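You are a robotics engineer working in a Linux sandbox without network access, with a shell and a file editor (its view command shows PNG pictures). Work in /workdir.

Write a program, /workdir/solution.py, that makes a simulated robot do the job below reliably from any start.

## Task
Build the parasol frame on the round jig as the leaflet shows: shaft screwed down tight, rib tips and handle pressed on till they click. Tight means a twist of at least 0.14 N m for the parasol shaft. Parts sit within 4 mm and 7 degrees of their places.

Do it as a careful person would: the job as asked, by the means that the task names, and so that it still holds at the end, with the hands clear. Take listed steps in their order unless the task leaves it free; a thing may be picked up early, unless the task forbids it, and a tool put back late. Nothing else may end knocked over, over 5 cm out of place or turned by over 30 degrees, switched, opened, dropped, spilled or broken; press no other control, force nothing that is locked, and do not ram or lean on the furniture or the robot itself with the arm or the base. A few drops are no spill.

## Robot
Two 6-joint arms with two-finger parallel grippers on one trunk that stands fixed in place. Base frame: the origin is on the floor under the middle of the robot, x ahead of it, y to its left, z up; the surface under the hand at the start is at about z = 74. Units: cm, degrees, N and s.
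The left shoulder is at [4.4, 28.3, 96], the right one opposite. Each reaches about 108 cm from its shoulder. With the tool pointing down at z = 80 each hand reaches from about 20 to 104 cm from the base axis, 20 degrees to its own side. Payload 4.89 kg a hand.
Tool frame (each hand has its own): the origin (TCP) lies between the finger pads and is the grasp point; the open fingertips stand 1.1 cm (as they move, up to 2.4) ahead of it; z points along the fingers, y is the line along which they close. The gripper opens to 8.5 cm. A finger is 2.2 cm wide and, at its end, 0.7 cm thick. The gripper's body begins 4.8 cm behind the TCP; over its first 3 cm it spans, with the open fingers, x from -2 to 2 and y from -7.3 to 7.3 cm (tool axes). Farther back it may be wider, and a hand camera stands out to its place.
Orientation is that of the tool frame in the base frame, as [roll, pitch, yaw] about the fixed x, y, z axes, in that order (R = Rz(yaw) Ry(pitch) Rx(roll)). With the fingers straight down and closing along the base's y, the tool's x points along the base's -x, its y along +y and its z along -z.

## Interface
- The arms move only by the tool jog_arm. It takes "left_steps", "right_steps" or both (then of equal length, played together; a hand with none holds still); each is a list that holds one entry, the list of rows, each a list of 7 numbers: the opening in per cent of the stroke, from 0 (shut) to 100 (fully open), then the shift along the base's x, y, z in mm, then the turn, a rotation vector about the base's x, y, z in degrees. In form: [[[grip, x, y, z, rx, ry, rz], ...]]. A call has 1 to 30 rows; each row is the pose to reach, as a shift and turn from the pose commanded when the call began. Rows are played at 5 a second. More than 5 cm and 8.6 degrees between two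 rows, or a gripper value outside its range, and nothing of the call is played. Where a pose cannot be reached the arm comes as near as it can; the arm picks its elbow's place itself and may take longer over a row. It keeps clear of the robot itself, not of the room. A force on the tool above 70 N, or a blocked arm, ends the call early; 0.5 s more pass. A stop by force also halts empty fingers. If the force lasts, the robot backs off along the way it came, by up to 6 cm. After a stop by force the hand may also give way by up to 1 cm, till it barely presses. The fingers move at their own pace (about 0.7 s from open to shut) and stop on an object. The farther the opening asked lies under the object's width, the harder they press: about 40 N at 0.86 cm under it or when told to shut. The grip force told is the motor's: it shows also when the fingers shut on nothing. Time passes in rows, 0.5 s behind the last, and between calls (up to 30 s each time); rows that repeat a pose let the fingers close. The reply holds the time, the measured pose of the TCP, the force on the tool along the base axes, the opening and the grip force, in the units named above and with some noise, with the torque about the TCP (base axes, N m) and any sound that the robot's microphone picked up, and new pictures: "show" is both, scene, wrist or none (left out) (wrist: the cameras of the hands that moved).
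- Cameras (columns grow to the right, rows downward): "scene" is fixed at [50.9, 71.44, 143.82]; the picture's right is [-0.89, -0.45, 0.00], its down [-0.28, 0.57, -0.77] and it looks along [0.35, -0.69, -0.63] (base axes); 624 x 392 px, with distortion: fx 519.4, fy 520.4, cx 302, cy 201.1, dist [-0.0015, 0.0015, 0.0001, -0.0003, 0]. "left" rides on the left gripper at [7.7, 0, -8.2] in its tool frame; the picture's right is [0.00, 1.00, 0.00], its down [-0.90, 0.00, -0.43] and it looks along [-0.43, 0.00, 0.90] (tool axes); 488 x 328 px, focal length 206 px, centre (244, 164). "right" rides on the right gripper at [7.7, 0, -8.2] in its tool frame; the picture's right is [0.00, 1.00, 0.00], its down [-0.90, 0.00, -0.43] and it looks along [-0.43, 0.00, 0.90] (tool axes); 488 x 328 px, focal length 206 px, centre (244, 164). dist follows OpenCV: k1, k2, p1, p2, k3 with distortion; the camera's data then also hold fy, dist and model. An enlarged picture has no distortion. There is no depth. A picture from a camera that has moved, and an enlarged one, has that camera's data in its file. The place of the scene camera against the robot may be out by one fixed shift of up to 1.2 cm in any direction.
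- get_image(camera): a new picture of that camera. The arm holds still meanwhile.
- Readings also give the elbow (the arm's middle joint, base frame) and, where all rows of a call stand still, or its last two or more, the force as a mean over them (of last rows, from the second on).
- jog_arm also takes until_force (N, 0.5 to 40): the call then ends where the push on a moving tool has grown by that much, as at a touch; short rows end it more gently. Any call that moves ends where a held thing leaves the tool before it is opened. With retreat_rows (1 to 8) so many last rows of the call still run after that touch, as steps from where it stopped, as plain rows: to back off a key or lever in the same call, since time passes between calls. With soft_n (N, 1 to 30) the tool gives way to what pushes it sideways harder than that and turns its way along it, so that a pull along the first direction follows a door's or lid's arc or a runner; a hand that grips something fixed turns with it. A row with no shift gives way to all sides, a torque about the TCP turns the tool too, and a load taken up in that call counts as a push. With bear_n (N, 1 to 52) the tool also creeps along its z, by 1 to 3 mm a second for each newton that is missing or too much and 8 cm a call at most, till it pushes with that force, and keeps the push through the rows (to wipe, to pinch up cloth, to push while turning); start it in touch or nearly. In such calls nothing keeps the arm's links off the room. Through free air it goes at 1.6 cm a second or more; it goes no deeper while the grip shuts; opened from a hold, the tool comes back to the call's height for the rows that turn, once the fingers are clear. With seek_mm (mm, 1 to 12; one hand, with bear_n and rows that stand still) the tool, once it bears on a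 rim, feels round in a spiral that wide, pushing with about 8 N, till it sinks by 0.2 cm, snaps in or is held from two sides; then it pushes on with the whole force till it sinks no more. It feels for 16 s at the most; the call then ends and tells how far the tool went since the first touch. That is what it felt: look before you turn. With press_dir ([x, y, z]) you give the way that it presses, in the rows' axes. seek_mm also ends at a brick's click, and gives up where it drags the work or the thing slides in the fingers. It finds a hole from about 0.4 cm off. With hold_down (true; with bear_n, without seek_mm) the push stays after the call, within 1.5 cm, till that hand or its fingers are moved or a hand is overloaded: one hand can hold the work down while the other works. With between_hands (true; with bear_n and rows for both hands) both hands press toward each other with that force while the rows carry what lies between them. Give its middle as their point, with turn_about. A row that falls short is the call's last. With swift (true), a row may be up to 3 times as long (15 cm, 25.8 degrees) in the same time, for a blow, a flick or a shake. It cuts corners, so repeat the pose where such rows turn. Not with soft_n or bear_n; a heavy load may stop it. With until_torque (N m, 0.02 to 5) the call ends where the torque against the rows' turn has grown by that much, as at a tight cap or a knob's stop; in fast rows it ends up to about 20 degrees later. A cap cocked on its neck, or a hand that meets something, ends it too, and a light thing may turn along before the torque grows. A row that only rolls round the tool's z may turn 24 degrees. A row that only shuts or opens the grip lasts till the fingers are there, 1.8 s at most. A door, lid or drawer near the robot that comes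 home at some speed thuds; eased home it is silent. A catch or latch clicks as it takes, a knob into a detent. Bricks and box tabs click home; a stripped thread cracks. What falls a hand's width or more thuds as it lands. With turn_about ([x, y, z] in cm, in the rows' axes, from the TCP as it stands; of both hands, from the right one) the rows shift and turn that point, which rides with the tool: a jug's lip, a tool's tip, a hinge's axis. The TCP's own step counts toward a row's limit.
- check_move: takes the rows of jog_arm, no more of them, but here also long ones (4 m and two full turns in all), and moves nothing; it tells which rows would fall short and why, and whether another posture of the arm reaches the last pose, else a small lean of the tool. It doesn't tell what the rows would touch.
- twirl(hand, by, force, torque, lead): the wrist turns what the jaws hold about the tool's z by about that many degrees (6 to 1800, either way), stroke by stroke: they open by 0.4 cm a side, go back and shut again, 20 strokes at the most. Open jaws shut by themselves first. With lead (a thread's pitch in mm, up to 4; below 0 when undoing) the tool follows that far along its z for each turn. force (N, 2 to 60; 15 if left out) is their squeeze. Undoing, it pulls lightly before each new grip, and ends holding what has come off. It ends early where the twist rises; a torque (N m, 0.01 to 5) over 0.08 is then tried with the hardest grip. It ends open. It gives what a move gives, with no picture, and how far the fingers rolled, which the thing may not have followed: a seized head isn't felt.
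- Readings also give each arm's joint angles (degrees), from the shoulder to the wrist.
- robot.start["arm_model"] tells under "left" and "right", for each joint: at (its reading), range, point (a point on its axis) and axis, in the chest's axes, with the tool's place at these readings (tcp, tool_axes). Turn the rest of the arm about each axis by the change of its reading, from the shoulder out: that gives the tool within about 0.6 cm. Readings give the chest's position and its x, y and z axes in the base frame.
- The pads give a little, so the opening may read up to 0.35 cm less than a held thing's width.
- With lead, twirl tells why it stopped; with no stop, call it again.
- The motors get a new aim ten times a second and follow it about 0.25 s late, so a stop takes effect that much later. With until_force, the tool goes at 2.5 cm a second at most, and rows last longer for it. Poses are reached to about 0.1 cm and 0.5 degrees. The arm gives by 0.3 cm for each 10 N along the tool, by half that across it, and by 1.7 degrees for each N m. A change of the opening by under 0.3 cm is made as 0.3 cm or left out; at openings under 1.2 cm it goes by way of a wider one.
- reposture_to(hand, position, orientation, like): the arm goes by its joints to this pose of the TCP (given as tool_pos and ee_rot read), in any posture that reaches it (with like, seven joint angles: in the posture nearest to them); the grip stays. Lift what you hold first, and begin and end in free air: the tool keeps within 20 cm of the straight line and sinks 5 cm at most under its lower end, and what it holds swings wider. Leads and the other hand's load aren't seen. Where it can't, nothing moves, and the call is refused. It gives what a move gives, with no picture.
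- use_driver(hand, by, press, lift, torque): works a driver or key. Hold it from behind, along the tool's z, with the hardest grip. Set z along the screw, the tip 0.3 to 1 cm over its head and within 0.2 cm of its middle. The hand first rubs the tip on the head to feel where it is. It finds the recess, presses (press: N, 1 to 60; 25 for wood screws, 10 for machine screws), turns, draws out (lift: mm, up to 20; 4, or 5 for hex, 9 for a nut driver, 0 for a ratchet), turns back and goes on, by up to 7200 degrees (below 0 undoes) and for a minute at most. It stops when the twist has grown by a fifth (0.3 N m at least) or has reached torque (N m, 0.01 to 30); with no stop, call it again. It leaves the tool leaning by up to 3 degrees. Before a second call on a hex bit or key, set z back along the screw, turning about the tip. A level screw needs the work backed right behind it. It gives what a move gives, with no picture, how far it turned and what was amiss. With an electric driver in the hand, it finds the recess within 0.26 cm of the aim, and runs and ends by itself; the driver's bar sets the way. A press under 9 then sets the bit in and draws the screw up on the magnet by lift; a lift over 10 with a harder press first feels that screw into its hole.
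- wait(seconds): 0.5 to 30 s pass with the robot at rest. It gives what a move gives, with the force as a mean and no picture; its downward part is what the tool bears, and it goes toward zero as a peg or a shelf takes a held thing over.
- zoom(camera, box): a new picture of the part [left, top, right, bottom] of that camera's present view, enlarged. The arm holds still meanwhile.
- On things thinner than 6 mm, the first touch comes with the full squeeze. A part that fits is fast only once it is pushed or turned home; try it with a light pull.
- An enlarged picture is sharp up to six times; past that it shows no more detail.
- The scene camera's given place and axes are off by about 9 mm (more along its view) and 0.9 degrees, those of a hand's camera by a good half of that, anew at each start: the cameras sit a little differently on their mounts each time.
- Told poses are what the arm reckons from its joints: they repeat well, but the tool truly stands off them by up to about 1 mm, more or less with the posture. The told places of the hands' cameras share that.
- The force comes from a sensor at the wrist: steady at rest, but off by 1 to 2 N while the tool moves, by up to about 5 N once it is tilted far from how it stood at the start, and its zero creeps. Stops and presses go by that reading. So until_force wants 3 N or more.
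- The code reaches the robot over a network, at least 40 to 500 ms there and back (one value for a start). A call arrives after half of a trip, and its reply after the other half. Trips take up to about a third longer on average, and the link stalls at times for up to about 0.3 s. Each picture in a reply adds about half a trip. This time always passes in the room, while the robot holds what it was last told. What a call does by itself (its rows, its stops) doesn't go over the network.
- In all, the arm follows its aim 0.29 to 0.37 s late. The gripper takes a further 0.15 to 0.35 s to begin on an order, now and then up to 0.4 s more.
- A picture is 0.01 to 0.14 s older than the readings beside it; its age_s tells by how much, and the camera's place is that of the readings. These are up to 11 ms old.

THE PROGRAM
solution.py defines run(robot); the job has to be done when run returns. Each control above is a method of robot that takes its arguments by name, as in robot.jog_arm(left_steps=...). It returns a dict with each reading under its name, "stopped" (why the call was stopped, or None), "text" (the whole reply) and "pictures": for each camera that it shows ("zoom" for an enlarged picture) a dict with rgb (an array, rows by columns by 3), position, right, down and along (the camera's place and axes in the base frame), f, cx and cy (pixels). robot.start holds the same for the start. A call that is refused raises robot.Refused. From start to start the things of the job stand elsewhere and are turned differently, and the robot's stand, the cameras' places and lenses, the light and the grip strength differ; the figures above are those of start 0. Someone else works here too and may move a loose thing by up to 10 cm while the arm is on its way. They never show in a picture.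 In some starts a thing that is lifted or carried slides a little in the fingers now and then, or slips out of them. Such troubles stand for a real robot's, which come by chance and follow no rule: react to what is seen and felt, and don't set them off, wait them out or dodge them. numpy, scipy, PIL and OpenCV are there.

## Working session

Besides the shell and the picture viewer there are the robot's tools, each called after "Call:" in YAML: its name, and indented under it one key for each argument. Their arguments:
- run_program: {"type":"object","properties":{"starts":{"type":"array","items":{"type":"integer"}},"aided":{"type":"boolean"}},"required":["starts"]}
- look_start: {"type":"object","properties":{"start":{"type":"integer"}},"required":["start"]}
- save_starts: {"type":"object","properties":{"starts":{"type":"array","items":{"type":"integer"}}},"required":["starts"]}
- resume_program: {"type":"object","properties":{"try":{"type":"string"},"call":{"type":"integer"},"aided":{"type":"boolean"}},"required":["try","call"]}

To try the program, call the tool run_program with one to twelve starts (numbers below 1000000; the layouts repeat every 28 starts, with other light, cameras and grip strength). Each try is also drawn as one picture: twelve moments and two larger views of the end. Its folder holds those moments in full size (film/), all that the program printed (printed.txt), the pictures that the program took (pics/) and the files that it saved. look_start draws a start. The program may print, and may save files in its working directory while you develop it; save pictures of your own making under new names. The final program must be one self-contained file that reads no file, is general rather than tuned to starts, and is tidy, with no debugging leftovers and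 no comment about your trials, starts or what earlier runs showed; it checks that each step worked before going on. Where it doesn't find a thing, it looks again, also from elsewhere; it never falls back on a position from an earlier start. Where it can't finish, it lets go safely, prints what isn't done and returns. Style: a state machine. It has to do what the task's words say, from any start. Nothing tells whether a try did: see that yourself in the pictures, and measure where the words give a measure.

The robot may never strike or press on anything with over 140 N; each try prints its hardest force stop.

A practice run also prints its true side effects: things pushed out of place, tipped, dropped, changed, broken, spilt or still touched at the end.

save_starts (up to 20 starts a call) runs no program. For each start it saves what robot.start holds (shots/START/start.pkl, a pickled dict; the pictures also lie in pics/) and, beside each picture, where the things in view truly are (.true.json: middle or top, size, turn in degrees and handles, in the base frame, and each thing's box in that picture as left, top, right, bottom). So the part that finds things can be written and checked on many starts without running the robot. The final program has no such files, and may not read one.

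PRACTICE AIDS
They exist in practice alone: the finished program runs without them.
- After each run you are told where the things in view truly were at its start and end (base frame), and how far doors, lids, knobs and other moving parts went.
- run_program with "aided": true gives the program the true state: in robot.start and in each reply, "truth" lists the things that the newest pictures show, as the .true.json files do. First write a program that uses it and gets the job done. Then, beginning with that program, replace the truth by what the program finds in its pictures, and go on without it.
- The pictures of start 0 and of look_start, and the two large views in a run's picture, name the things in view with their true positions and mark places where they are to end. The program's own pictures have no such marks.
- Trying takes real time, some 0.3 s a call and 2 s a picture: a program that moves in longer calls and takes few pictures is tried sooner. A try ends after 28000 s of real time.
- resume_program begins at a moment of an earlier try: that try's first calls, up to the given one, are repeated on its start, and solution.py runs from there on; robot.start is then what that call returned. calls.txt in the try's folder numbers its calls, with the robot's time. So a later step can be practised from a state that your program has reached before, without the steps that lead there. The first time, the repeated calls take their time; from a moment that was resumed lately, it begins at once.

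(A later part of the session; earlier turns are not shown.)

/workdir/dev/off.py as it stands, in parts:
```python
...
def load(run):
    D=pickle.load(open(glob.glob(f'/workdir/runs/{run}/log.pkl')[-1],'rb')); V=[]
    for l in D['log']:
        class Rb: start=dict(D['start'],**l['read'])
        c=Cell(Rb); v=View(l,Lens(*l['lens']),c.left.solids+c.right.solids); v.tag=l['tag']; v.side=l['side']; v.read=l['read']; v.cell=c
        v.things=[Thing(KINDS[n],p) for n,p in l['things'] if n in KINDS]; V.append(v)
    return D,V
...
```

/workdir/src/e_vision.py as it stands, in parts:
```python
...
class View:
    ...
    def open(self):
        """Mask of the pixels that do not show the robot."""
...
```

Call:
run_program:
  starts: [56,57,58,59,60,61,63,64,65,66,67,69]
  aided: true

```text
start 56: the program ran to its end; ended at 2039 s after 767 calls; force stops 0; side effects: none; picture: runs/020_start56/film.png
truly, at the start (base frame, cm): red crown middle [67.4, -12.4, 76.8], turned -132.0 degrees; parasol rib middle [82.2, 34.0, 78.2], turned -19.0 degrees; parasol rib middle [81.2, 31.0, 78.2], turned -19.0 degrees; parasol rib middle [80.2, 28.1, 78.2], turned -19.0 degrees; parasol rib middle [79.2, 25.2, 78.2], turned -19.0 degrees; parasol rib middle [78.2, 22.2, 78.2], turned -19.0 degrees; parasol rib middle [77.2, 19.3, 78.2], turned -19.0 degrees; keeper disc middle [97.6, -43.8, 74.4], turned -157.0 degrees; red runner middle [94.3, -7.9, 75.6], turned 33.0 degrees; red rib tip middle [67.8, -24.3, 75.2], turned -87.0 degrees; red rib tip middle [67.9, -27.4, 75.2], turned -87.0 degrees; red rib tip middle [68.1, -30.5, 75.2], turned -87.0 degrees; red rib tip middle [68.3, -33.6, 75.2], turned -87.0 degrees; red rib tip middle [68.4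, -36.7, 75.2], turned -87.0 degrees; red rib tip middle [68.6, -39.8, 75.2], turned -87.0 degrees; parasol shaft middle [75.8, -25.2, 81.9], turned -91.0 degrees
truly, at the end (base frame, cm): red crown middle [82.2, 1.0, 78.4], turned 90.0 degrees; parasol rib middle [73.5, -4.0, 80.7], turned -150.0 degrees; parasol rib middle [90.7, 5.9, 80.7], turned 30.0 degrees; parasol rib middle [73.6, 5.9, 80.7], turned 150.0 degrees; parasol rib middle [90.7, -4.0, 80.7], turned -30.0 degrees; parasol rib middle [82.1, 10.9, 80.7], turned 90.0 degrees; parasol rib middle [82.1, -8.9, 80.7], turned -90.0 degrees; keeper disc middle [82.2, 1.0, 79.5], turned -151.0 degrees; red runner middle [94.3, -7.9, 75.6], turned 33.0 degrees; red rib tip middle [67.8, -24.3, 75.2], turned -87.0 degrees; red rib tip middle [67.9, -27.4, 75.2], turned -87.0 degrees; red rib tip middle [68.1, -30.5, 75.2], turned -87.0 degrees; red rib tip middle [68.3, -33.6, 75.2], turned -87.0 degrees; red rib tip middle [68.4, -36.7, 75.2], turned -87.0 degrees; red rib tip middle [68.6, -39.8, 75.2], turned -87.0 degrees; parasol shaft middle [81.6, -25.9, 81.5], turned -99.0 degrees
inject rib [79. 29. 82.] 170
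INSERT: -
PICK: the rib is not where it was seen
PICK: the rib is not where it was seen
inject keeper disc [ 97. -40.  78.] 384
INSERT: -
inject shaft [ 81. -26.  88.] 459
INSERT: -
PLAN: a shaft is not in sight
PICK: the shaft is not where it was seen
PLAN: a shaft is not in sight
PLAN: a shaft is not in sight
PLAN: a shaft is not in sight
PLAN: a shaft is not in sight
PLAN: a shaft is not in sight
Not done: shaft, runner, handle, rib tip, rib tip, rib tip, rib tip, rib tip, rib tip, tightening the shaft
t 2039.3 calls 767 cpu 361 MB 479

start 57: the program ran to its end; ended at 2227 s after 909 calls; force stops 0; side effects: pf handle on the floor; picture: runs/020_start57/film.png
truly, at the start (base frame, cm): red crown middle [77.2, -28.9, 76.8], turned 161.0 degrees; parasol rib middle [86.8, 40.6, 78.2], turned 0.0 degrees; parasol rib middle [86.8, 37.5, 78.2], turned 0.0 degrees; parasol rib middle [86.8, 34.4, 78.2], turned 0.0 degrees; parasol rib middle [86.8, 31.3, 78.2], turned 0.0 degrees; parasol rib middle [86.8, 28.2, 78.2], turned 0.0 degrees; parasol rib middle [86.8, 25.1, 78.2], turned 0.0 degrees; keeper disc middle [66.3, -52.6, 74.4], turned -8.0 degrees; red runner middle [84.2, -18.7, 75.6], turned 24.0 degrees; red rib tip middle [68.2, -30.5, 75.2], turned -98.0 degrees; red rib tip middle [67.8, -33.6, 75.2], turned -98.0 degrees; red rib tip middle [67.4, -36.6, 75.2], turned -98.0 degrees; red rib tip middle [66.9, -39.7, 75.2], turned -98.0 degrees; red rib tip middle [66.5, -42.8, 75.2], turned -98.0 degrees; red rib tip middle [66.0, -45.8, 75.2], turned -98.0 degrees; parasol shaft middle [93.2, -41.5, 81.9], turned -78.0 degrees
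truly, at the end (base frame, cm): red crown middle [82.2, -4.0, 78.4], turned 84.0 degrees; parasol rib middle [73.7, 0.9, 80.7], turned 152.0 degrees; parasol rib middle [82.2, 5.8, 80.7], turned 92.0 degrees; parasol rib middle [90.7, 0.9, 80.7], turned 32.0 degrees; parasol rib middle [82.2, -13.8, 80.7], turned -88.0 degrees; parasol rib middle [90.7, -8.9, 80.7], turned -28.0 degrees; parasol rib middle [73.7, -8.8, 80.7], turned -149.0 degrees; keeper disc middle [82.1, -3.9, 79.5], turned 63.0 degrees; red runner middle [82.2, -4.0, 85.5], turned -156.0 degrees; red rib tip middle [68.2, -30.5, 75.2], turned -98.0 degrees; red rib tip middle [67.8, -33.6, 75.2], turned -98.0 degrees; red rib tip middle [67.4, -36.6, 75.2], turned -98.0 degrees; red rib tip middle [66.9, -39.7, 75.2], turned -98.0 degrees; red rib tip middle [66.5, -42.8, 75.2], turned -98.0 degrees; red rib tip middle [66.0, -45.8, 75.2], turned -98.0 degrees; parasol shaft middle [82.2, -4.0, 87.4], turned 52.0 degrees
inject crown [82. -4. 80.] 91
INSERT: -
inject rib [88.  7. 85.] 186
INSERT: -
inject shaft [83. -5. 89.] 365
INSERT: -
PLAN: a shaft is not in sight
inject handle [ 77. -12.  91.] 605
INSERT: -
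PLAN: a handle is not in sight
PLAN: a handle is not in sight
PLAN: a handle is not in sight
PLAN: a handle is not in sight
PLAN: a handle is not in sight
PLAN: a handle is not in sight
PLAN: a handle is not in sight
Not done: handle, rib tip, rib tip, rib tip, rib tip, rib tip, rib tip
t 2227.3 calls 909 cpu 386 MB 463

start 58: the program ran to its end; ended at 1166 s after 384 calls; force stops 0; side effects: pf rib2 is still touched; picture: runs/020_start58/film.png
truly, at the start (base frame, cm): red crown middle [71.6, -26.0, 76.8], turned 68.0 degrees; parasol rib middle [79.3, 31.9, 78.2], turned 23.0 degrees; parasol rib middle [80.5, 29.1, 78.2], turned 23.0 degrees; parasol rib middle [81.7, 26.2, 78.2], turned 23.0 degrees; parasol rib middle [82.9, 23.4, 78.2], turned 23.0 degrees; parasol rib middle [84.2, 20.5, 78.2], turned 23.0 degrees; parasol rib middle [85.4, 17.7, 78.2], turned 23.0 degrees; keeper disc middle [90.2, -28.2, 74.4], turned 21.0 degrees; red runner middle [86.2, -55.5, 75.6], turned -154.0 degrees; red rib tip middle [72.8, -37.6, 75.2], turned -74.0 degrees; red rib tip middle [73.6, -40.5, 75.2], turned -74.0 degrees; red rib tip middle [74.5, -43.5, 75.2], turned -74.0 degrees; red rib tip middle [75.4, -46.5, 75.2], turned -74.0 degrees; red rib tip middle [76.2, -49.5, 75.2], turned -74.0 degrees; red rib tip middle [77.1, -52.4, 75.2], turned -74.0 degrees; parasol shaft middle [96.6, -46.4, 81.9], turned -109.0 degrees
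truly, at the end (base frame, cm): red crown middle [82.2, -9.0, 78.4], turned -90.0 degrees; parasol rib middle [90.8, -13.9, 80.7], turned -30.0 degrees; parasol rib middle [80.5, 29.1, 78.2], turned 23.0 degrees; parasol rib middle [78.0, -2.9, 90.3], turned 59.0 degrees; parasol rib middle [73.6, -14.0, 80.7], turned -150.0 degrees; parasol rib middle [90.7, -4.0, 80.7], turned 30.0 degrees; parasol rib middle [82.2, -18.9, 80.7], turned -90.0 degrees; keeper disc middle [90.2, -28.2, 74.4], turned 21.0 degrees; red runner middle [86.2, -55.5, 75.6], turned -154.0 degrees; red rib tip middle [72.8, -37.6, 75.2], turned -74.0 degrees; red rib tip middle [73.6, -40.5, 75.2], turned -74.0 degrees; red rib tip middle [74.5, -43.5, 75.2], turned -74.0 degrees; red rib tip middle [75.4, -46.5, 75.2], turned -74.0 degrees; red rib tip middle [76.2, -49.5, 75.2], turned -74.0 degrees; red rib tip middle [77.1, -52.4, 75.2], turned -74.0 degrees; parasol shaft middle [96.6, -46.4, 81.9], turned -109.0 degrees
inject rib [87.  8. 86.] 183
INSERT: -
inject rib [83. 18. 85.] 294
INSERT: -
PICK: the left arm has no free way to [79. -1. 85.]
PICK: the left arm has no free way to [79. -1. 85.]
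PICK: the left arm has no free way to [80. -2. 85.]
PICK: the left arm has no free way to [79. -1. 85.]
PICK: the left arm has no free way to [79. -1. 86.]
PICK: the left arm has no free way to [79. -1. 85.]
tion.py", line 2201, in run
    job.run(); print('t',job.cell.readings['t'],'calls',NCALL[0],'cpu',round(time.process_time()),'MB',__import__('resource').getrusage(0).ru_maxrss//1000)
    ~~~~~~~^^
  File "solution.py", line 1858, in run
    self.finish()
    ~~~~~~~~~~~^^
  File "solution.py", line 2189, in g
    try: r=f(self)
           ~^^^^^^
  File "solution.py", line 2118, in finish
    step()
    ~~~~^^
  File "solution.py", line 2109, in put_away
    self.leg = Planner(self.cell, self.part.kind, [], [], stopovers(self.cell, self.part.kind)).first_leg
               ~~~~~~~^^^^^^^^^^^^^^^^^^^^^^^^^^^^^^^^^^^^^^^^^^^^^^^^^^^^^^^^^^^^^^^^^^^^^^^^^
  File "solution.py", line 1380, in __init__
    self.hand, self.place, self.spin, self.costs = map(np.concatenate, zip(*links))
    ^^^^^^^^^^^^^^^^^^^^^^^^^^^^^^^^^^^^^^^^^^^^
ValueError: not enough values to unpack (expected 4, got 0)

start 59: the program ran to its end; ended at 2447 s after 954 calls; force stops 0; side effects: pf rib0 is still touched; picture: runs/020_start59/film.png
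truly, at the start (base frame, cm): red crown middle [95.3, -43.9, 76.8], turned 74.0 degrees; parasol rib middle [83.5, 43.5, 78.2], turned 1.0 degrees; parasol rib middle [83.6, 40.4, 78.2], turned 1.0 degrees; parasol rib middle [83.6, 37.3, 78.2], turned 1.0 degrees; parasol rib middle [83.7, 34.2, 78.2], turned 1.0 degrees; parasol rib middle [83.8, 31.1, 78.2], turned 1.0 degrees; parasol rib middle [83.8, 28.0, 78.2], turned 1.0 degrees; keeper disc middle [77.3, -21.7, 74.4], turned -76.0 degrees; red runner middle [89.9, -13.8, 75.6], turned 58.0 degrees; red rib tip middle [69.1, -25.2, 75.2], turned -92.0 degrees; red rib tip middle [69.0, -28.3, 75.2], turned -92.0 degrees; red rib tip middle [68.8, -31.4, 75.2], turned -92.0 degrees; red rib tip middle [68.7, -34.5, 75.2], turned -92.0 degrees; red rib tip middle [68.6, -37.6, 75.2], turned -92.0 degrees; red rib tip middle [68.5, -40.7, 75.2], turned -92.0 degrees; parasol shaft middle [82.4, -39.7, 81.9], turned -69.0 degrees
truly, at the end (base frame, cm): red crown middle [82.2, 1.0, 78.4], turned 84.0 degrees; parasol rib middle [76.6, 0.1, 88.9], turned -73.0 degrees; parasol rib middle [82.2, -9.0, 80.8], turned -90.0 degrees; parasol rib middle [90.7, -3.9, 80.7], turned -30.0 degrees; parasol rib middle [73.7, 5.9, 80.7], turned 151.0 degrees; parasol rib middle [82.2, 10.8, 80.7], turned 91.0 degrees; parasol rib middle [73.7, -3.9, 80.7], turned -149.0 degrees; keeper disc middle [77.3, -21.7, 74.4], turned -76.0 degrees; red runner middle [89.9, -13.8, 75.6], turned 58.0 degrees; red rib tip middle [68.7, -34.5, 75.2], turned -92.0 degrees; red rib tip middle [68.6, -37.6, 75.2], turned -92.0 degrees; red rib tip middle [68.5, -40.7, 75.2], turned -92.0 degrees; parasol shaft middle [82.4,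 -39.7, 81.9], turned -69.0 degrees; red handle middle [72.9, -13.2, 75.4], turned -150.0 degrees; wooden tip board middle [68.7, -33.0, 74.5], turned -92.0 degrees; leaflet middle [107.9, 3.9, 87.3], turned -85.0 degrees
PICK: the crown is not where it was seen
inject crown [ 95. -37.  80.] 182
INSERT: -
inject rib [90.  5. 85.] 315
INSERT: -
PICK: the rib is not where it was seen
PICK: the rib is not where it was seen
PLAN: a rib is not in sight
PICK: the rib is not where it was seen
NUDGE: no hand reaches the rib
PICK: the rib is not where it was seen
PICK: the rib is not where it was seen
PICK: the rib is not where it was seen
PLAN: a rib is not in sight
PICK: the rib does not come free
PICK: the rib is not where it was seen
OFFER: the rib is not seen in the fingers
OFFER: the rib is not seen in the fingers
PICK: the rib is not where it was seen
PICK: the rib is not where it was seen
tion.py", line 2201, in run
    job.run(); print('t',job.cell.readings['t'],'calls',NCALL[0],'cpu',round(time.process_time()),'MB',__import__('resource').getrusage(0).ru_maxrss//1000)
    ~~~~~~~^^
  File "solution.py", line 1858, in run
    self.finish()
    ~~~~~~~~~~~^^
  File "solution.py", line 2189, in g
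    try: r=f(self)
           ~^^^^^^
  File "solution.py", line 2118, in finish
    step()
    ~~~~^^
  File "solution.py", line 2109, in put_away
    self.leg = Planner(self.cell, self.part.kind, [], [], stopovers(self.cell, self.part.kind)).first_leg
               ~~~~~~~^^^^^^^^^^^^^^^^^^^^^^^^^^^^^^^^^^^^^^^^^^^^^^^^^^^^^^^^^^^^^^^^^^^^^^^^^
  File "solution.py", line 1380, in __init__
    self.hand, self.place, self.spin, self.costs = map(np.concatenate, zip(*links))
    ^^^^^^^^^^^^^^^^^^^^^^^^^^^^^^^^^^^^^^^^^^^^
ValueError: not enough values to unpack (expected 4, got 0)

start 60: the program ran to its end; ended at 1129 s after 393 calls; force stops 0; side effects: pf rib4 is still touched; picture: runs/020_start60/film.png
truly, at the start (base frame, cm): red crown middle [77.0, -16.3, 76.8], turned -26.0 degrees; parasol rib middle [93.2, 30.0, 78.2], turned -29.0 degrees; parasol rib middle [91.7, 27.2, 78.2], turned -29.0 degrees; parasol rib middle [90.3, 24.5, 78.2], turned -29.0 degrees; parasol rib middle [88.8, 21.8, 78.2], turned -29.0 degrees; parasol rib middle [87.3, 19.1, 78.2], turned -29.0 degrees; parasol rib middle [85.8, 16.3, 78.2], turned -29.0 degrees; keeper disc middle [96.1, -53.1, 74.4], turned -15.0 degrees; red runner middle [74.1, -51.9, 75.6], turned 167.0 degrees; red rib tip middle [81.4, -26.6, 75.2], turned -82.0 degrees; red rib tip middle [81.8, -29.6, 75.2], turned -82.0 degrees; red rib tip middle [82.3, -32.7, 75.2], turned -82.0 degrees; red rib tip middle [82.7, -35.8, 75.2], turned -82.0 degrees; red rib tip middle [83.2, -38.8, 75.2], turned -82.0 degrees; red rib tip middle [83.6, -41.9, 75.2], turned -82.0 degrees; parasol shaft middle [101.4, -40.5, 81.9], turned -93.0 degrees
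truly, at the end (base frame, cm): red crown middle [92.2, -4.0, 78.4], turned 30.0 degrees; parasol rib middle [92.2, -13.9, 80.7], turned -90.0 degrees; parasol rib middle [91.8, 27.3, 78.2], turned -29.0 degrees; parasol rib middle [90.3, 24.6, 78.2], turned -29.0 degrees; parasol rib middle [88.8, 21.9, 78.2], turned -29.0 degrees; parasol rib middle [76.0, 0.4, 90.3], turned 105.0 degrees; parasol rib middle [85.8, 16.4, 78.2], turned -29.0 degrees; keeper disc middle [96.1, -53.1, 74.4], turned -15.0 degrees; red runner middle [74.1, -51.9, 75.6], turned 167.0 degrees; red rib tip middle [81.4, -26.6, 75.2], turned -82.0 degrees; red rib tip middle [81.8, -29.6, 75.2], turned -82.0 degrees; red rib tip middle [82.3, -32.7, 75.2], turned -82.0 degrees; red rib tip middle [82.7, -35.8, 75.2], turned -82.0 degrees; red rib tip middle [83.2, -38.8, 75.2], turned -82.0 degrees; red rib tip middle [83.6, -41.9, 75.2], turned -82.0 degrees; parasol shaft middle [101.4, -40.5, 81.9], turned -93.0 degrees
inject rib [92. 28. 84.] 105
INSERT: -
inject rib [90.  4. 87.] 219
INSERT: -
PLAN: a rib is not in sight
PICK: the rib is not where it was seen
PICK: the left arm has no free way to [74.  2. 91.]
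PICK: the left arm has no free way to [74.  2. 91.]
PICK: the left arm has no free way to [74.  2. 91.]
tion.py", line 2201, in run
    job.run(); print('t',job.cell.readings['t'],'calls',NCALL[0],'cpu',round(time.process_time()),'MB',__import__('resource').getrusage(0).ru_maxrss//1000)
    ~~~~~~~^^
  File "solution.py", line 1858, in run
    self.finish()
    ~~~~~~~~~~~^^
  File "solution.py", line 2189, in g
    try: r=f(self)
           ~^^^^^^
  File "solution.py", line 2118, in finish
    step()
    ~~~~^^
  File "solution.py", line 2109, in put_away
    self.leg = Planner(self.cell, self.part.kind, [], [], stopovers(self.cell, self.part.kind)).first_leg
               ~~~~~~~^^^^^^^^^^^^^^^^^^^^^^^^^^^^^^^^^^^^^^^^^^^^^^^^^^^^^^^^^^^^^^^^^^^^^^^^^
  File "solution.py", line 1380, in __init__
    self.hand, self.place, self.spin, self.costs = map(np.concatenate, zip(*links))
    ^^^^^^^^^^^^^^^^^^^^^^^^^^^^^^^^^^^^^^^^^^^^
ValueError: not enough values to unpack (expected 4, got 0)

start 61: the program ran to its end; ended at 731 s after 285 calls; force stops 0; side effects: none; picture: runs/020_start61/film.png
truly, at the start (base frame, cm): red crown middle [72.1, -56.0, 76.8], turned -95.0 degrees; parasol rib middle [71.5, 26.3, 78.2], turned 9.0 degrees; parasol rib middle [72.0, 23.2, 78.2], turned 9.0 degrees; parasol rib middle [72.5, 20.2, 78.2], turned 9.0 degrees; parasol rib middle [73.1, 17.1, 78.2], turned 9.0 degrees; parasol rib middle [73.6, 14.1, 78.2], turned 9.0 degrees; parasol rib middle [74.1, 11.0, 78.2], turned 9.0 degrees; keeper disc middle [85.3, -30.5, 74.4], turned -158.0 degrees; red runner middle [91.7, -22.6, 75.6], turned -44.0 degrees; red rib tip middle [70.3, -31.0, 75.2], turned -87.0 degrees; red rib tip middle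 [70.5, -34.1, 75.2], turned -87.0 degrees; red rib tip middle [70.6, -37.2, 75.2], turned -87.0 degrees; red rib tip middle [70.8, -40.3, 75.2], turned -87.0 degrees; red rib tip middle [70.9, -43.4, 75.2], turned -87.0 degrees; red rib tip middle [71.1, -46.5, 75.2], turned -87.0 degrees; parasol shaft middle [86.1, -51.3, 81.9], turned -62.0 degrees
truly, at the end (base frame, cm): red crown middle [82.2, -9.0, 78.4], turned 150.0 degrees; parasol rib middle [71.5, 26.3, 78.2], turned 9.0 degrees; parasol rib middle [72.0, 23.2, 78.2], turned 9.0 degrees; parasol rib middle [72.5, 20.2, 78.2], turned 9.0 degrees; parasol rib middle [73.1, 17.1, 78.2], turned 9.0 degrees; parasol rib middle [73.6, 14.1, 78.2], turned 9.0 degrees; parasol rib middle [74.1, 11.0, 78.2], turned 9.0 degrees; keeper disc middle [85.3, -30.5, 74.4], turned -158.0 degrees; red runner middle [91.7, -22.6, 75.6], turned -44.0 degrees; red rib tip middle [70.4, -31.6, 75.2], turned -87.0 degrees; red rib tip middle [70.5, -34.7, 75.2], turned -87.0 degrees; red rib tip middle [70.7, -37.8, 75.2], turned -87.0 degrees; red rib tip middle [70.8, -40.9, 75.2], turned -87.0 degrees; parasol shaft middle [86.1, -51.3, 81.9], turned -62.0 degrees; wooden tip board middle [70.7, -39.4, 74.5], turned -87.0 degrees; wooden rib rest middle [71.4, 18.4, 76.3], turned 9.0 degrees
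inject crown [ 87. -30.  84.] 122
INSERT: -
INSERT: the crown does not go in
INSERT: the crown does not go in
PICK: the right arm has no free way to [ 42. -30. 106.]
SURVEY: the right arm has no free way to [ 42. -30. 106.]
SURVEY: the right arm has no free way to [ 42. -30. 106.]
SURVEY: the right arm has no free way to [ 42. -30. 106.]
SURVEY: the right arm has no free way to [ 42. -30. 106.]
SURVEY: the right arm has no free way to [ 42. -30. 106.]
SURVEY: the right arm has no free way to [ 42. -30. 106.]
SURVEY: the right arm has no free way to [ 42. -30. 106.]
Not done: rib, rib, rib, rib, rib, rib, keeper disc, shaft, runner, handle, rib tip, rib tip, rib tip, rib tip, rib tip, rib tip, tightening the shaft
t 730.8 calls 285 cpu 111 MB 323

start 63: the program ran to its end; ended at 2064 s after 756 calls; force stops 0; side effects: none; picture: runs/020_start63/film.png
truly, at the start (base frame, cm): red crown middle [94.5, -41.6, 76.8], turned -54.0 degrees; parasol rib middle [84.1, 36.9, 78.2], turned 16.0 degrees; parasol rib middle [85.0, 33.9, 78.2], turned 16.0 degrees; parasol rib middle [85.8, 31.0, 78.2], turned 16.0 degrees; parasol rib middle [86.7, 28.0, 78.2], turned 16.0 degrees; parasol rib middle [87.5, 25.0, 78.2], turned 16.0 degrees; parasol rib middle [88.4, 22.0, 78.2], turned 16.0 degrees; keeper disc middle [75.7, -14.8, 74.4], turned 126.0 degrees; red runner middle [70.6, 2.4, 75.6], turned 41.0 degrees; red rib tip middle [72.2, -26.1, 75.2], turned -87.0 degrees; red rib tip middle [72.4, -29.2, 75.2], turned -87.0 degrees; red rib tip middle [72.6, -32.3, 75.2], turned -87.0 degrees; red rib tip middle [72.8, -35.4, 75.2], turned -87.0 degrees; red rib tip middle [72.9, -38.5, 75.2], turned -87.0 degrees; red rib tip middle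 [73.1, -41.6, 75.2], turned -87.0 degrees; parasol shaft middle [101.5, -28.4, 81.9], turned -127.0 degrees
truly, at the end (base frame, cm): red crown middle [87.2, 1.0, 78.4], turned -30.0 degrees; parasol rib middle [78.7, -4.0, 80.7], turned -150.0 degrees; parasol rib middle [87.2, 10.9, 80.7], turned 90.0 degrees; parasol rib middle [95.8, -4.0, 80.7], turned -30.0 degrees; parasol rib middle [78.6, 5.9, 80.7], turned 150.0 degrees; parasol rib middle [87.3, -9.0, 80.7], turned -90.0 degrees; parasol rib middle [95.7, 5.9, 80.7], turned 30.0 degrees; keeper disc middle [87.2, 1.0, 79.5], turned 152.0 degrees; red runner middle [70.6, 2.4, 75.6], turned 41.0 degrees; red rib tip middle [72.2, -26.1, 75.2], turned -87.0 degrees; red rib tip middle [72.4, -29.2, 75.2], turned -87.0 degrees; red rib tip middle [72.6, -32.3, 75.2], turned -87.0 degrees; red rib tip middle [72.8, -35.4, 75.2], turned -87.0 degrees; red rib tip middle [72.9, -38.5, 75.2], turned -87.0 degrees; red rib tip middle [73.1, -41.6, 75.2], turned -87.0 degrees; parasol shaft middle [96.4, -14.4, 81.5], turned -110.0 degrees
inject crown [89. -3. 82.] 90
INSERT: -
inject rib [87. 38. 83.] 191
INSERT: -
inject keeper disc [84. -6. 83.] 377
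INSERT: -
inject shaft [ 96. -14.  87.] 451
INSERT: -
PLAN: a shaft is not in sight
PLAN: a shaft is not in sight
PLAN: a shaft is not in sight
PLAN: a shaft is not in sight
PLAN: a shaft is not in sight
PLAN: a shaft is not in sight
PICK: the shaft is not where it was seen
Not done: shaft, runner, handle, rib tip, rib tip, rib tip, rib tip, rib tip, rib tip, tightening the shaft
t 2063.5 calls 756 cpu 409 MB 478

start 64: the program ran to its end; ended at 1517 s after 555 calls; force stops 0; side effects: none; picture: runs/020_start64/film.png
truly, at the start (base frame, cm): red crown middle [81.9, -21.5, 76.8], turned -141.0 degrees; parasol rib middle [88.0, 41.5, 78.2], turned -16.0 degrees; parasol rib middle [87.2, 38.5, 78.2], turned -16.0 degrees; parasol rib middle [86.3, 35.6, 78.2], turned -16.0 degrees; parasol rib middle [85.4, 32.6, 78.2], turned -16.0 degrees; parasol rib middle [84.6, 29.6, 78.2], turned -16.0 degrees; parasol rib middle [83.7, 26.6, 78.2], turned -16.0 degrees; keeper disc middle [76.7, -12.3, 74.4], turned -13.0 degrees; red runner middle [90.5, -36.6, 75.6], turned -123.0 degrees; red rib tip middle [73.0, -28.6, 75.2], turned -93.0 degrees; red rib tip middle [72.8, -31.7, 75.2], turned -93.0 degrees; red rib tip middle [72.7, -34.8, 75.2], turned -93.0 degrees; red rib tip middle [72.5, -37.9, 75.2], turned -93.0 degrees; red rib tip middle [72.4, -41.0, 75.2], turned -93.0 degrees; red rib tip middle [72.2, -44.1, 75.2], turned -93.0 degrees; parasol shaft middle [93.3, -26.5, 81.9], turned -83.0 degrees
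truly, at the end (base frame, cm): red crown middle [87.2, 1.0, 78.4], turned 149.0 degrees; parasol rib middle [87.2, -8.8, 80.7], turned -90.0 degrees; parasol rib middle [87.1, 38.5, 78.2], turned -16.0 degrees; parasol rib middle [85.6, 35.7, 78.0], turned -16.0 degrees; parasol rib middle [85.4, 32.5, 78.2], turned -16.0 degrees; parasol rib middle [96.2, -1.4, 77.3], turned 72.0 degrees; parasol rib middle [95.7, 5.9, 80.7], turned 30.0 degrees; keeper disc middle [76.7, -12.3, 74.4], turned -13.0 degrees; red runner middle [90.5, -36.6, 75.6], turned -123.0 degrees; red rib tip middle [73.0, -28.6, 75.2], turned -93.0 degrees; red rib tip middle [72.8, -31.7, 75.2], turned -93.0 degrees; red rib tip middle [72.7, -34.8, 75.2], turned -93.0 degrees; red rib tip middle [72.5, -37.9, 75.2], turned -93.0 degrees; red rib tip middle [72.4, -41.0, 75.2], turned -93.0 degrees; red rib tip middle [72.2, -44.1, 75.2], turned -93.0 degrees; parasol shaft middle [93.3, -26.5, 81.9], turned -83.0 degrees
inject rib [87. -8. 82.] 147
INSERT: -
inject rib [95.  5. 86.] 217
INSERT: -
PICK: the rib is not where it was seen
NUDGE: no hand reaches the rib
PICK: the fingers closed to 0.00 cm on the rib, which is 0.4 cm wide
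PICK: the rib is not where it was seen
PICK: the fingers closed to 0.00 cm on the rib, which is 0.4 cm wide
PICK: the rib is not where it was seen
PICK: the rib has left the fingers
Not done: rib, rib, rib, rib, keeper disc, shaft, runner, handle, rib tip, rib tip, rib tip, rib tip, rib tip, rib tip, tightening the shaft
t 1517.1 calls 555 cpu 293 MB 454

start 65: the program ran to its end; ended at 2583 s after 1006 calls; force stops 0; side effects: none; picture: runs/020_start65/film.png
truly, at the start (base frame, cm): red crown middle [83.7, -45.5, 76.8], turned 4.0 degrees; parasol rib middle [97.4, 42.2, 78.2], turned -22.0 degrees; parasol rib middle [96.2, 39.4, 78.2], turned -22.0 degrees; parasol rib middle [95.1, 36.5, 78.2], turned -22.0 degrees; parasol rib middle [94.0, 33.6, 78.2], turned -22.0 degrees; parasol rib middle [92.8, 30.7, 78.2], turned -22.0 degrees; parasol rib middle [91.7, 27.8, 78.2], turned -22.0 degrees; keeper disc middle [94.7, -16.6, 74.4], turned -92.0 degrees; red runner middle [74.3, -11.9, 75.6], turned 90.0 degrees; red rib tip middle [76.1, -26.1, 75.2], turned -98.0 degrees; red rib tip middle [75.7, -29.2, 75.2], turned -98.0 degrees; red rib tip middle [75.3, -32.3, 75.2], turned -98.0 degrees; red rib tip middle [74.8, -35.3, 75.2], turned -98.0 degrees; red rib tip middle [74.4, -38.4, 75.2], turned -98.0 degrees; red rib tip middle [74.0, -41.5, 75.2], turned -98.0 degrees; parasol shaft middle [86.0, -32.1, 81.9], turned -97.0 degrees
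truly, at the end (base frame, cm): red crown middle [87.2, 1.0, 78.4], turned 90.0 degrees; parasol rib middle [87.2, -8.8, 80.7], turned -90.0 degrees; parasol rib middle [78.8, 5.9, 80.7], turned 151.0 degrees; parasol rib middle [78.7, -3.9, 80.7], turned -150.0 degrees; parasol rib middle [95.8, -3.9, 80.7], turned -30.0 degrees; parasol rib middle [95.7, 5.9, 80.7], turned 30.0 degrees; parasol rib middle [87.2, 10.8, 80.7], turned 90.0 degrees; keeper disc middle [87.2, 0.9, 79.5], turned -42.0 degrees; red runner middle [87.2, 1.0, 85.5], turned -15.0 degrees; red rib tip middle [87.2, -17.6, 82.8], turned -20.0 degrees; red rib tip middle [87.1, 19.5, 82.8], turned 1.0 degrees; red rib tip middle [103.3, 10.3, 82.8], turned -72.0 degrees; red rib tip middle [103.3, -8.3, 82.8], turned -100.0 degrees; red rib tip middle [71.2, 10.2, 82.7], turned -88.0 degrees; red rib tip middle [71.1, -8.2, 82.7], turned 120.0 degrees; parasol shaft middle [87.2, 1.0, 87.4], turned -41.0 degrees
inject rib [96. 40. 83.] 170
INSERT: -
inject keeper disc [92. -9. 84.] 288
INSERT: -
inject shaft [87. -2. 89.] 361
INSERT: -
inject runner [ 76. -11.  85.] 497
INSERT: -
inject rib tip [ 74. -19.  78.] 760
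SET_DOWN: -
inject rib tip [72.  5. 88.] 910
INSERT: -
The parasol frame is built.
t 2582.9 calls 1006 cpu 246 MB 458

start 66: the program ran to its end; ended at 1687 s after 561 calls; force stops 0; side effects: pf rib4 is still touched; picture: runs/020_start66/film.png
truly, at the start (base frame, cm): red crown middle [71.7, -57.8, 76.8], turned 110.0 degrees; parasol rib middle [81.7, 33.5, 78.2], turned 24.0 degrees; parasol rib middle [83.0, 30.7, 78.2], turned 24.0 degrees; parasol rib middle [84.2, 27.9, 78.2], turned 24.0 degrees; parasol rib middle [85.5, 25.0, 78.2], turned 24.0 degrees; parasol rib middle [86.7, 22.2, 78.2], turned 24.0 degrees; parasol rib middle [88.0, 19.4, 78.2], turned 24.0 degrees; keeper disc middle [74.6, -47.9, 74.4], turned -108.0 degrees; red runner middle [101.9, -48.6, 75.6], turned 91.0 degrees; red rib tip middle [85.5, -40.4, 75.2], turned -91.0 degrees; red rib tip middle [85.5, -43.5, 75.2], turned -91.0 degrees; red rib tip middle [85.4, -46.6, 75.2], turned -91.0 degrees; red rib tip middle [85.3, -49.7, 75.2], turned -91.0 degrees; red rib tip middle [85.3, -52.8, 75.2], turned -91.0 degrees; red rib tip middle [85.2, -55.9, 75.2], turned -91.0 degrees; parasol shaft middle [106.4, -35.5, 81.9], turned -60.0 degrees
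truly, at the end (base frame, cm): red crown middle [87.2, -9.0, 78.4], turned -149.0 degrees; parasol rib middle [78.7, -14.0, 80.7], turned -150.0 degrees; parasol rib middle [82.9, 30.7, 78.2], turned 24.0 degrees; parasol rib middle [84.2, 27.9, 78.2], turned 24.0 degrees; parasol rib middle [95.8, -13.9, 80.7], turned -30.0 degrees; parasol rib middle [77.7, -2.8, 89.8], turned 125.0 degrees; parasol rib middle [87.2, -18.9, 80.7], turned -90.0 degrees; keeper disc middle [74.6, -47.9, 74.4], turned -108.0 degrees; red runner middle [101.9, -48.6, 75.6], turned 91.0 degrees; red rib tip middle [85.5, -40.4, 75.2], turned -91.0 degrees; red rib tip middle [85.5, -43.5, 75.2], turned -91.0 degrees; red rib tip middle [85.4, -46.6, 75.2], turned -91.0 degrees; red rib tip middle [85.3, -49.7, 75.2], turned -91.0 degrees; red rib tip middle [85.3, -52.8, 75.2], turned -91.0 degrees; red rib tip middle [85.2, -55.9, 75.2], turned -91.0 degrees; parasol shaft middle [106.4, -35.5, 81.9], turned -60.0 degrees
PICK: the crown is not where it was seen
inject crown [ 85. -18.  85.] 171
INSERT: -
SET_DOWN: the right arm stopped on its way: stopped in row 7 (right hand): the held thing left the tool; the commanded pose is now the measured one
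PICK: the rib has left the fingers
inject rib [90.  9. 86.] 439
INSERT: -
PICK: the fingers closed to 1.12 cm on the rib, which is 0.52 cm wide
PICK: the rib is not where it was seen
PICK: the rib is not where it was seen
PICK: the left arm has no free way to [82. -3. 85.]
PICK: the rib is not where it was seen
PICK: the right hand met something before it was in place
tion.py", line 2201, in run
    job.run(); print('t',job.cell.readings['t'],'calls',NCALL[0],'cpu',round(time.process_time()),'MB',__import__('resource').getrusage(0).ru_maxrss//1000)
    ~~~~~~~^^
  File "solution.py", line 1858, in run
    self.finish()
    ~~~~~~~~~~~^^
  File "solution.py", line 2189, in g
    try: r=f(self)
           ~^^^^^^
  File "solution.py", line 2118, in finish
    step()
    ~~~~^^
  File "solution.py", line 2109, in put_away
    self.leg = Planner(self.cell, self.part.kind, [], [], stopovers(self.cell, self.part.kind)).first_leg
               ~~~~~~~^^^^^^^^^^^^^^^^^^^^^^^^^^^^^^^^^^^^^^^^^^^^^^^^^^^^^^^^^^^^^^^^^^^^^^^^^
  File "solution.py", line 1380, in __init__
    self.hand, self.place, self.spin, self.costs = map(np.concatenate, zip(*links))
    ^^^^^^^^^^^^^^^^^^^^^^^^^^^^^^^^^^^^^^^^^^^^
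ValueError: not enough values to unpack (expected 4, got 0)

start 67: the program ran to its end; ended at 1091 s after 381 calls; force stops 0; side effects: pf rib2 is still touched; picture: runs/020_start67/film.png
truly, at the start (base frame, cm): red crown middle [91.4, -31.1, 76.8], turned 86.0 degrees; parasol rib middle [83.1, 31.1, 78.2], turned -5.0 degrees; parasol rib middle [82.8, 28.0, 78.2], turned -5.0 degrees; parasol rib middle [82.6, 24.9, 78.2], turned -5.0 degrees; parasol rib middle [82.3, 21.8, 78.2], turned -5.0 degrees; parasol rib middle [82.1, 18.7, 78.2], turned -5.0 degrees; parasol rib middle [81.8, 15.6, 78.2], turned -5.0 degrees; keeper disc middle [94.4, -60.4, 74.4], turned -85.0 degrees; red runner middle [88.3, -37.7, 75.6], turned -101.0 degrees; red rib tip middle [79.8, -36.7, 75.2], turned -119.0 degrees; red rib tip middle [78.3, -39.4, 75.2], turned -119.0 degrees; red rib tip middle [76.8, -42.1, 75.2], turned -119.0 degrees; red rib tip middle [75.3, -44.8, 75.2], turned -119.0 degrees; red rib tip middle [73.7, -47.5, 75.2], turned -119.0 degrees; red rib tip middle [72.2, -50.2, 75.2], turned -119.0 degrees; parasol shaft middle [105.5, -49.9, 81.9], turned -80.0 degrees
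truly, at the end (base frame, cm): red crown middle [87.2, -14.0, 78.4], turned -29.0 degrees; parasol rib middle [83.1, 31.0, 78.2], turned -5.0 degrees; parasol rib middle [95.7, -18.9, 80.7], turned -30.0 degrees; parasol rib middle [93.8, 1.4, 77.7], turned -95.0 degrees; parasol rib middle [82.3, 21.7, 78.2], turned -5.0 degrees; parasol rib middle [82.0, 18.6, 78.2], turned -5.0 degrees; parasol rib middle [81.8, 15.5, 78.2], turned -5.0 degrees; keeper disc middle [94.4, -60.4, 74.4], turned -85.0 degrees; red runner middle [88.3, -37.7, 75.6], turned -101.0 degrees; red rib tip middle [79.8, -36.7, 75.2], turned -119.0 degrees; red rib tip middle [78.3, -39.4, 75.2], turned -119.0 degrees; red rib tip middle [76.8, -42.1, 75.2], turned -119.0 degrees; red rib tip middle [75.3, -44.8, 75.2], turned -119.0 degrees; red rib tip middle [73.7, -47.5, 75.2], turned -119.0 degrees; red rib tip middle [72.2, -50.2, 75.2], turned -119.0 degrees; parasol shaft middle [105.5, -49.9, 81.9], turned -80.0 degrees
inject crown [ 89. -23.  84.] 124
INSERT: -
PICK: the crown is not where it was seen
INSERT: the crown does not go in
inject rib [96. -1. 86.] 327
INSERT: -
OFFER: the rib cannot be passed to the other hand
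OFFER: the rib cannot be passed to the other hand
OFFER: the rib cannot be passed to the other hand
OFFER: the rib cannot be passed to the other hand
OFFER: the rib cannot be passed to the other hand
OFFER: the rib cannot be passed to the other hand
OFFER: the rib cannot be passed to the other hand
tion.py", line 2201, in run
    job.run(); print('t',job.cell.readings['t'],'calls',NCALL[0],'cpu',round(time.process_time()),'MB',__import__('resource').getrusage(0).ru_maxrss//1000)
    ~~~~~~~^^
  File "solution.py", line 1858, in run
    self.finish()
    ~~~~~~~~~~~^^
  File "solution.py", line 2189, in g
    try: r=f(self)
           ~^^^^^^
  File "solution.py", line 2118, in finish
    step()
    ~~~~^^
  File "solution.py", line 2109, in put_away
    self.leg = Planner(self.cell, self.part.kind, [], [], stopovers(self.cell, self.part.kind)).first_leg
               ~~~~~~~^^^^^^^^^^^^^^^^^^^^^^^^^^^^^^^^^^^^^^^^^^^^^^^^^^^^^^^^^^^^^^^^^^^^^^^^^
  File "solution.py", line 1380, in __init__
    self.hand, self.place, self.spin, self.costs = map(np.concatenate, zip(*links))
    ^^^^^^^^^^^^^^^^^^^^^^^^^^^^^^^^^^^^^^^^^^^^
ValueError: not enough values to unpack (expected 4, got 0)

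start 69: the program ran to its end; ended at 2816 s after 1130 calls; force stops 0; side effects: none; picture: runs/020_start69/film.png
truly, at the start (base frame, cm): red crown middle [91.8, -29.9, 76.8], turned 100.0 degrees; parasol rib middle [83.3, 33.5, 78.2], turned -4.0 degrees; parasol rib middle [83.1, 30.4, 78.2], turned -4.0 degrees; parasol rib middle [82.9, 27.3, 78.2], turned -4.0 degrees; parasol rib middle [82.7, 24.3, 78.2], turned -4.0 degrees; parasol rib middle [82.5, 21.2, 78.2], turned -4.0 degrees; parasol rib middle [82.3, 18.1, 78.2], turned -4.0 degrees; keeper disc middle [79.6, -25.4, 74.4], turned 106.0 degrees; red runner middle [87.8, -22.9, 75.6], turned -121.0 degrees; red rib tip middle [71.8, -26.9, 75.2], turned -90.0 degrees; red rib tip middle [71.8, -30.0, 75.2], turned -90.0 degrees; red rib tip middle [71.8, -33.1, 75.2], turned -90.0 degrees; red rib tip middle [71.8, -36.2, 75.2], turned -90.0 degrees; red rib tip middle [71.9, -39.3, 75.2], turned -90.0 degrees; red rib tip middle [71.9, -42.4, 75.2], turned -90.0 degrees; parasol shaft middle [102.5, -26.0, 81.9], turned -121.0 degrees
truly, at the end (base frame, cm): red crown middle [87.2, 1.0, 78.4], turned -150.0 degrees; parasol rib middle [87.2, 10.8, 80.7], turned 90.0 degrees; parasol rib middle [78.7, -3.9, 80.7], turned -150.0 degrees; parasol rib middle [95.7, -3.9, 80.7], turned -30.0 degrees; parasol rib middle [87.2, -8.8, 80.7], turned -90.0 degrees; parasol rib middle [78.7, 5.9, 80.7], turned 150.0 degrees; parasol rib middle [95.7, 5.9, 80.7], turned 30.0 degrees; keeper disc middle [87.2, 1.0, 79.5], turned 168.0 degrees; red runner middle [87.2, 1.0, 85.5], turned -101.0 degrees; red rib tip middle [87.2, 19.5, 82.8], turned -32.0 degrees; red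 rib tip middle [103.3, 10.3, 82.8], turned -72.0 degrees; red rib tip middle [103.3, -8.2, 82.8], turned -98.0 degrees; red rib tip middle [87.1, -17.6, 82.8], turned -170.0 degrees; red rib tip middle [71.2, -8.3, 82.7], turned 120.0 degrees; red rib tip middle [71.1, 10.2, 82.7], turned -151.0 degrees; parasol shaft middle [87.2, 1.0, 87.4], turned -55.0 degrees
inject crown [90. -8. 82.] 128
INSERT: -
inject rib [83. 18. 82.] 262
INSERT: -
inject rib [84. 25. 87.] 378
INSERT: -
inject runner [87.  1. 97.] 557
INSERT: -
inject handle [89. -5. 97.] 611
INSERT: -
inject rib tip [81. 16. 85.] 811
INSERT: -
inject rib tip [ 78. -32.  78.] 944
SET_DOWN: -
inject rib tip [ 73. -15.  86.] 1043
INSERT: -
The parasol frame is built.
t 2815.5 calls 1130 cpu 323 MB 445
```

```bash
cd /workdir; ls runs/020_start58/ runs/020_start58/pics | head -20; du -sh runs/020_start58/*; cat tools/crop.py tools/st.py tools/sf.py tmp/f2.py; python3 - <<'E'
import pickle
D=pickle.load(open('/workdir/runs/020_start58/log.pkl','rb')); l=D['log'][20]; print(l['call'],l['tag'],l.keys()); print(l['truth'][:2])
E
```

```text
runs/020_start58/:
calls.txt
film
film.png
log.pkl
pics
printed.txt
solution.py
trace.txt

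runs/020_start58/pics:
000_left.json
000_left.png
000_right.json
000_right.png
000_scene.json
000_scene.png
002_left.json
002_left.png
005_right.json
8.0K	runs/020_start58/calls.txt
2.6M	runs/020_start58/film
1.4M	runs/020_start58/film.png
2.6M	runs/020_start58/log.pkl
37M	runs/020_start58/pics
4.0K	runs/020_start58/printed.txt
108K	runs/020_start58/solution.py
36K	runs/020_start58/trace.txt
exec(open('/workdir/dev/off.py').read())
def crop(v,P,pts,half=1.6,size=380,label=''):
    c=v.pixels(P); r=half/v.grain(P); s=size/2/r
    M=np.array([[s,0,size/2-s*c[0]],[0,s,size/2-s*c[1]]])
    im=cv2.warpAffine((255*np.clip(v.rgb[...,::-1]/200,0,1)**.6).astype('u1'),M,(size,size),flags=cv2.INTER_CUBIC)
    for p in pts: cv2.circle(im,tuple(np.round((v.pixels(p)-c)*s+size/2).astype(int).tolist()),1,(0,255,255),-1)
    if v.pose[2,1]>0: im=im[::-1,::-1].copy()
    cv2.putText(im,label,(3,14),0,.5,(255,255,255),1); return im
if __name__=='__main__':
    D,V=load(sys.argv[1]); L=D['log']; ims=[]
    for i in map(int,sys.argv[2].split()):
        F=L[i]['fits'][-1]
        for j in(i-1,i):
            pts=[outline(pc,p,V[j],150 if n=='rib' else 20)[0] for n,p in F if n!='jig' for pc in KINDS[n].shapes.values()]
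            pts+=[apply(p@RIB_END,[[0,0,z] for z in(0,.45,.9,SPIGOT)]) for n,p in F if n=='rib']
            ims.append(crop(V[j],apply(F[0][1],[0,0,-.8]),np.vstack(pts),float(sys.argv[3]),label=str(j)))
    mont(ims,'/workdir/tmp/m.png',4,1)
import sys,re,glob,numpy as np
from collections import defaultdict
sup=defaultdict(list); tries=defaultdict(list)
for f in sorted(glob.glob(f'/workdir/runs/{sys.argv[1]}*/trace.txt')):
    n=f.split('/')[-2].split('start')[1]; txt=open(f).read(); out=[]
    for b in re.split(r'\n(?=[A-Z_]+ call)',txt):
        st,call=b.split()[0],b.split()[2]
        F=[(m[0],float(m[1]),np.array(m[3].split(),float)) for m in re.findall(r'fit (.*?) sup (\S+) seen (\S+) d \[(.*?)\]',b)]
        if not F: continue
        k=F[0][0]; H=[x for x in F if x[0]==k]
        if st=='INSERT':
            h=H[:2]; sup[st,k].append(max(x[1] for x in h)); d=h[-1][2]; t=len(re.findall(r' uf .*stopped',b)); tries[k].append(t)
            if np.abs(d[:3]).max()>.25 or np.abs(d[3:]).max()>3.5 or t>2: out.append(f'{k}@{call} {h[0][1]}/{h[-1][1]} {d.round(1).tolist()} stops{t}')
        elif st in('CHECK','PICK'): sup[st,k].append(max(x[1] for x in H))
    if out: print(n,' | '.join(out).replace(',',''))
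for k,v in sorted(sup.items()): print(k,np.sort(v)[:4],np.median(v).round(2))
# sf.py cols scale RUN "idx" [RUN "idx" ...] : logged views with their final fits
exec(open('/workdir/dev/off.py').read())
ims=[]
for run,idx in zip(sys.argv[3::2],sys.argv[4::2]):
    D,V=load(run); L=D['log']
    for i in map(int,idx.split()):
        f=L[i].get('fits') or L[min(i+1,len(L)-1)].get('fits') or [[]]
        ims.append(show(V[i],[Thing(KINDS[n],p) for n,p in f[-1 if L[i]['tag']!='pick' else 0]],2,label=f'{run[-2:]}/{i} {V[i].tag} {V[i].side}'))
mont(ims,'/workdir/tmp/m.png',int(sys.argv[1]),float(sys.argv[2])/2)
exec(open('/workdir/dev/off.py').read())
for run in sys.argv[2:]:
    D,V=load(run); L=D['log']
    ends=[i for i in range(len(L)-1) if L[i]['tag']=='survey' and L[i+1]['tag']!='survey']; e=ends[-1]
    views=V[e-17:e+1]; things=V[e+1].things; jig=things[0]; table=table_corners(views,jig.pose[2,3]); Search.berths=lambda s,k:[]
    for n in sys.argv[1].split(','):
        c=[t for t in things if t.kind.name==n]
        for t in c[:1]+c[3:4]:
            t0=time.time(); S=Search(views,table,[x for x in things if x is not t]); g=S.find(t.kind,[],t.middle+[3,-4,0]); M=frame(t.kind.middle)
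            print(run,n,g and (g.stray,np.r_[difference(t.kind.spun_like(g.pose,t.pose)@M,t.pose@M)].round(1)),'%.0fs'%(time.time()-t0),flush=True)
54 survey dict_keys(['position', 'right', 'down', 'along', 'f', 'cx', 'cy', 'age_s', 'call', 'tag', 'side', 'read', 'lens', 'things', 'truth'])
[{'name': 'red crown', 'centre': [71.6, -26.0, 76.8], 'size': [5.2, 5.2, 5.6], 'yaw': 68.0, 'tilt': 0, 'foot_top_z': [74.0, 79.6]}, {'name': 'parasol rib', 'centre': [79.3, 31.9, 78.2], 'size': [3.1, 0.4, 17.6], 'yaw': 23.0, 'tilt': 68, 'foot_top_z': [73.5, 82.9]}]
```

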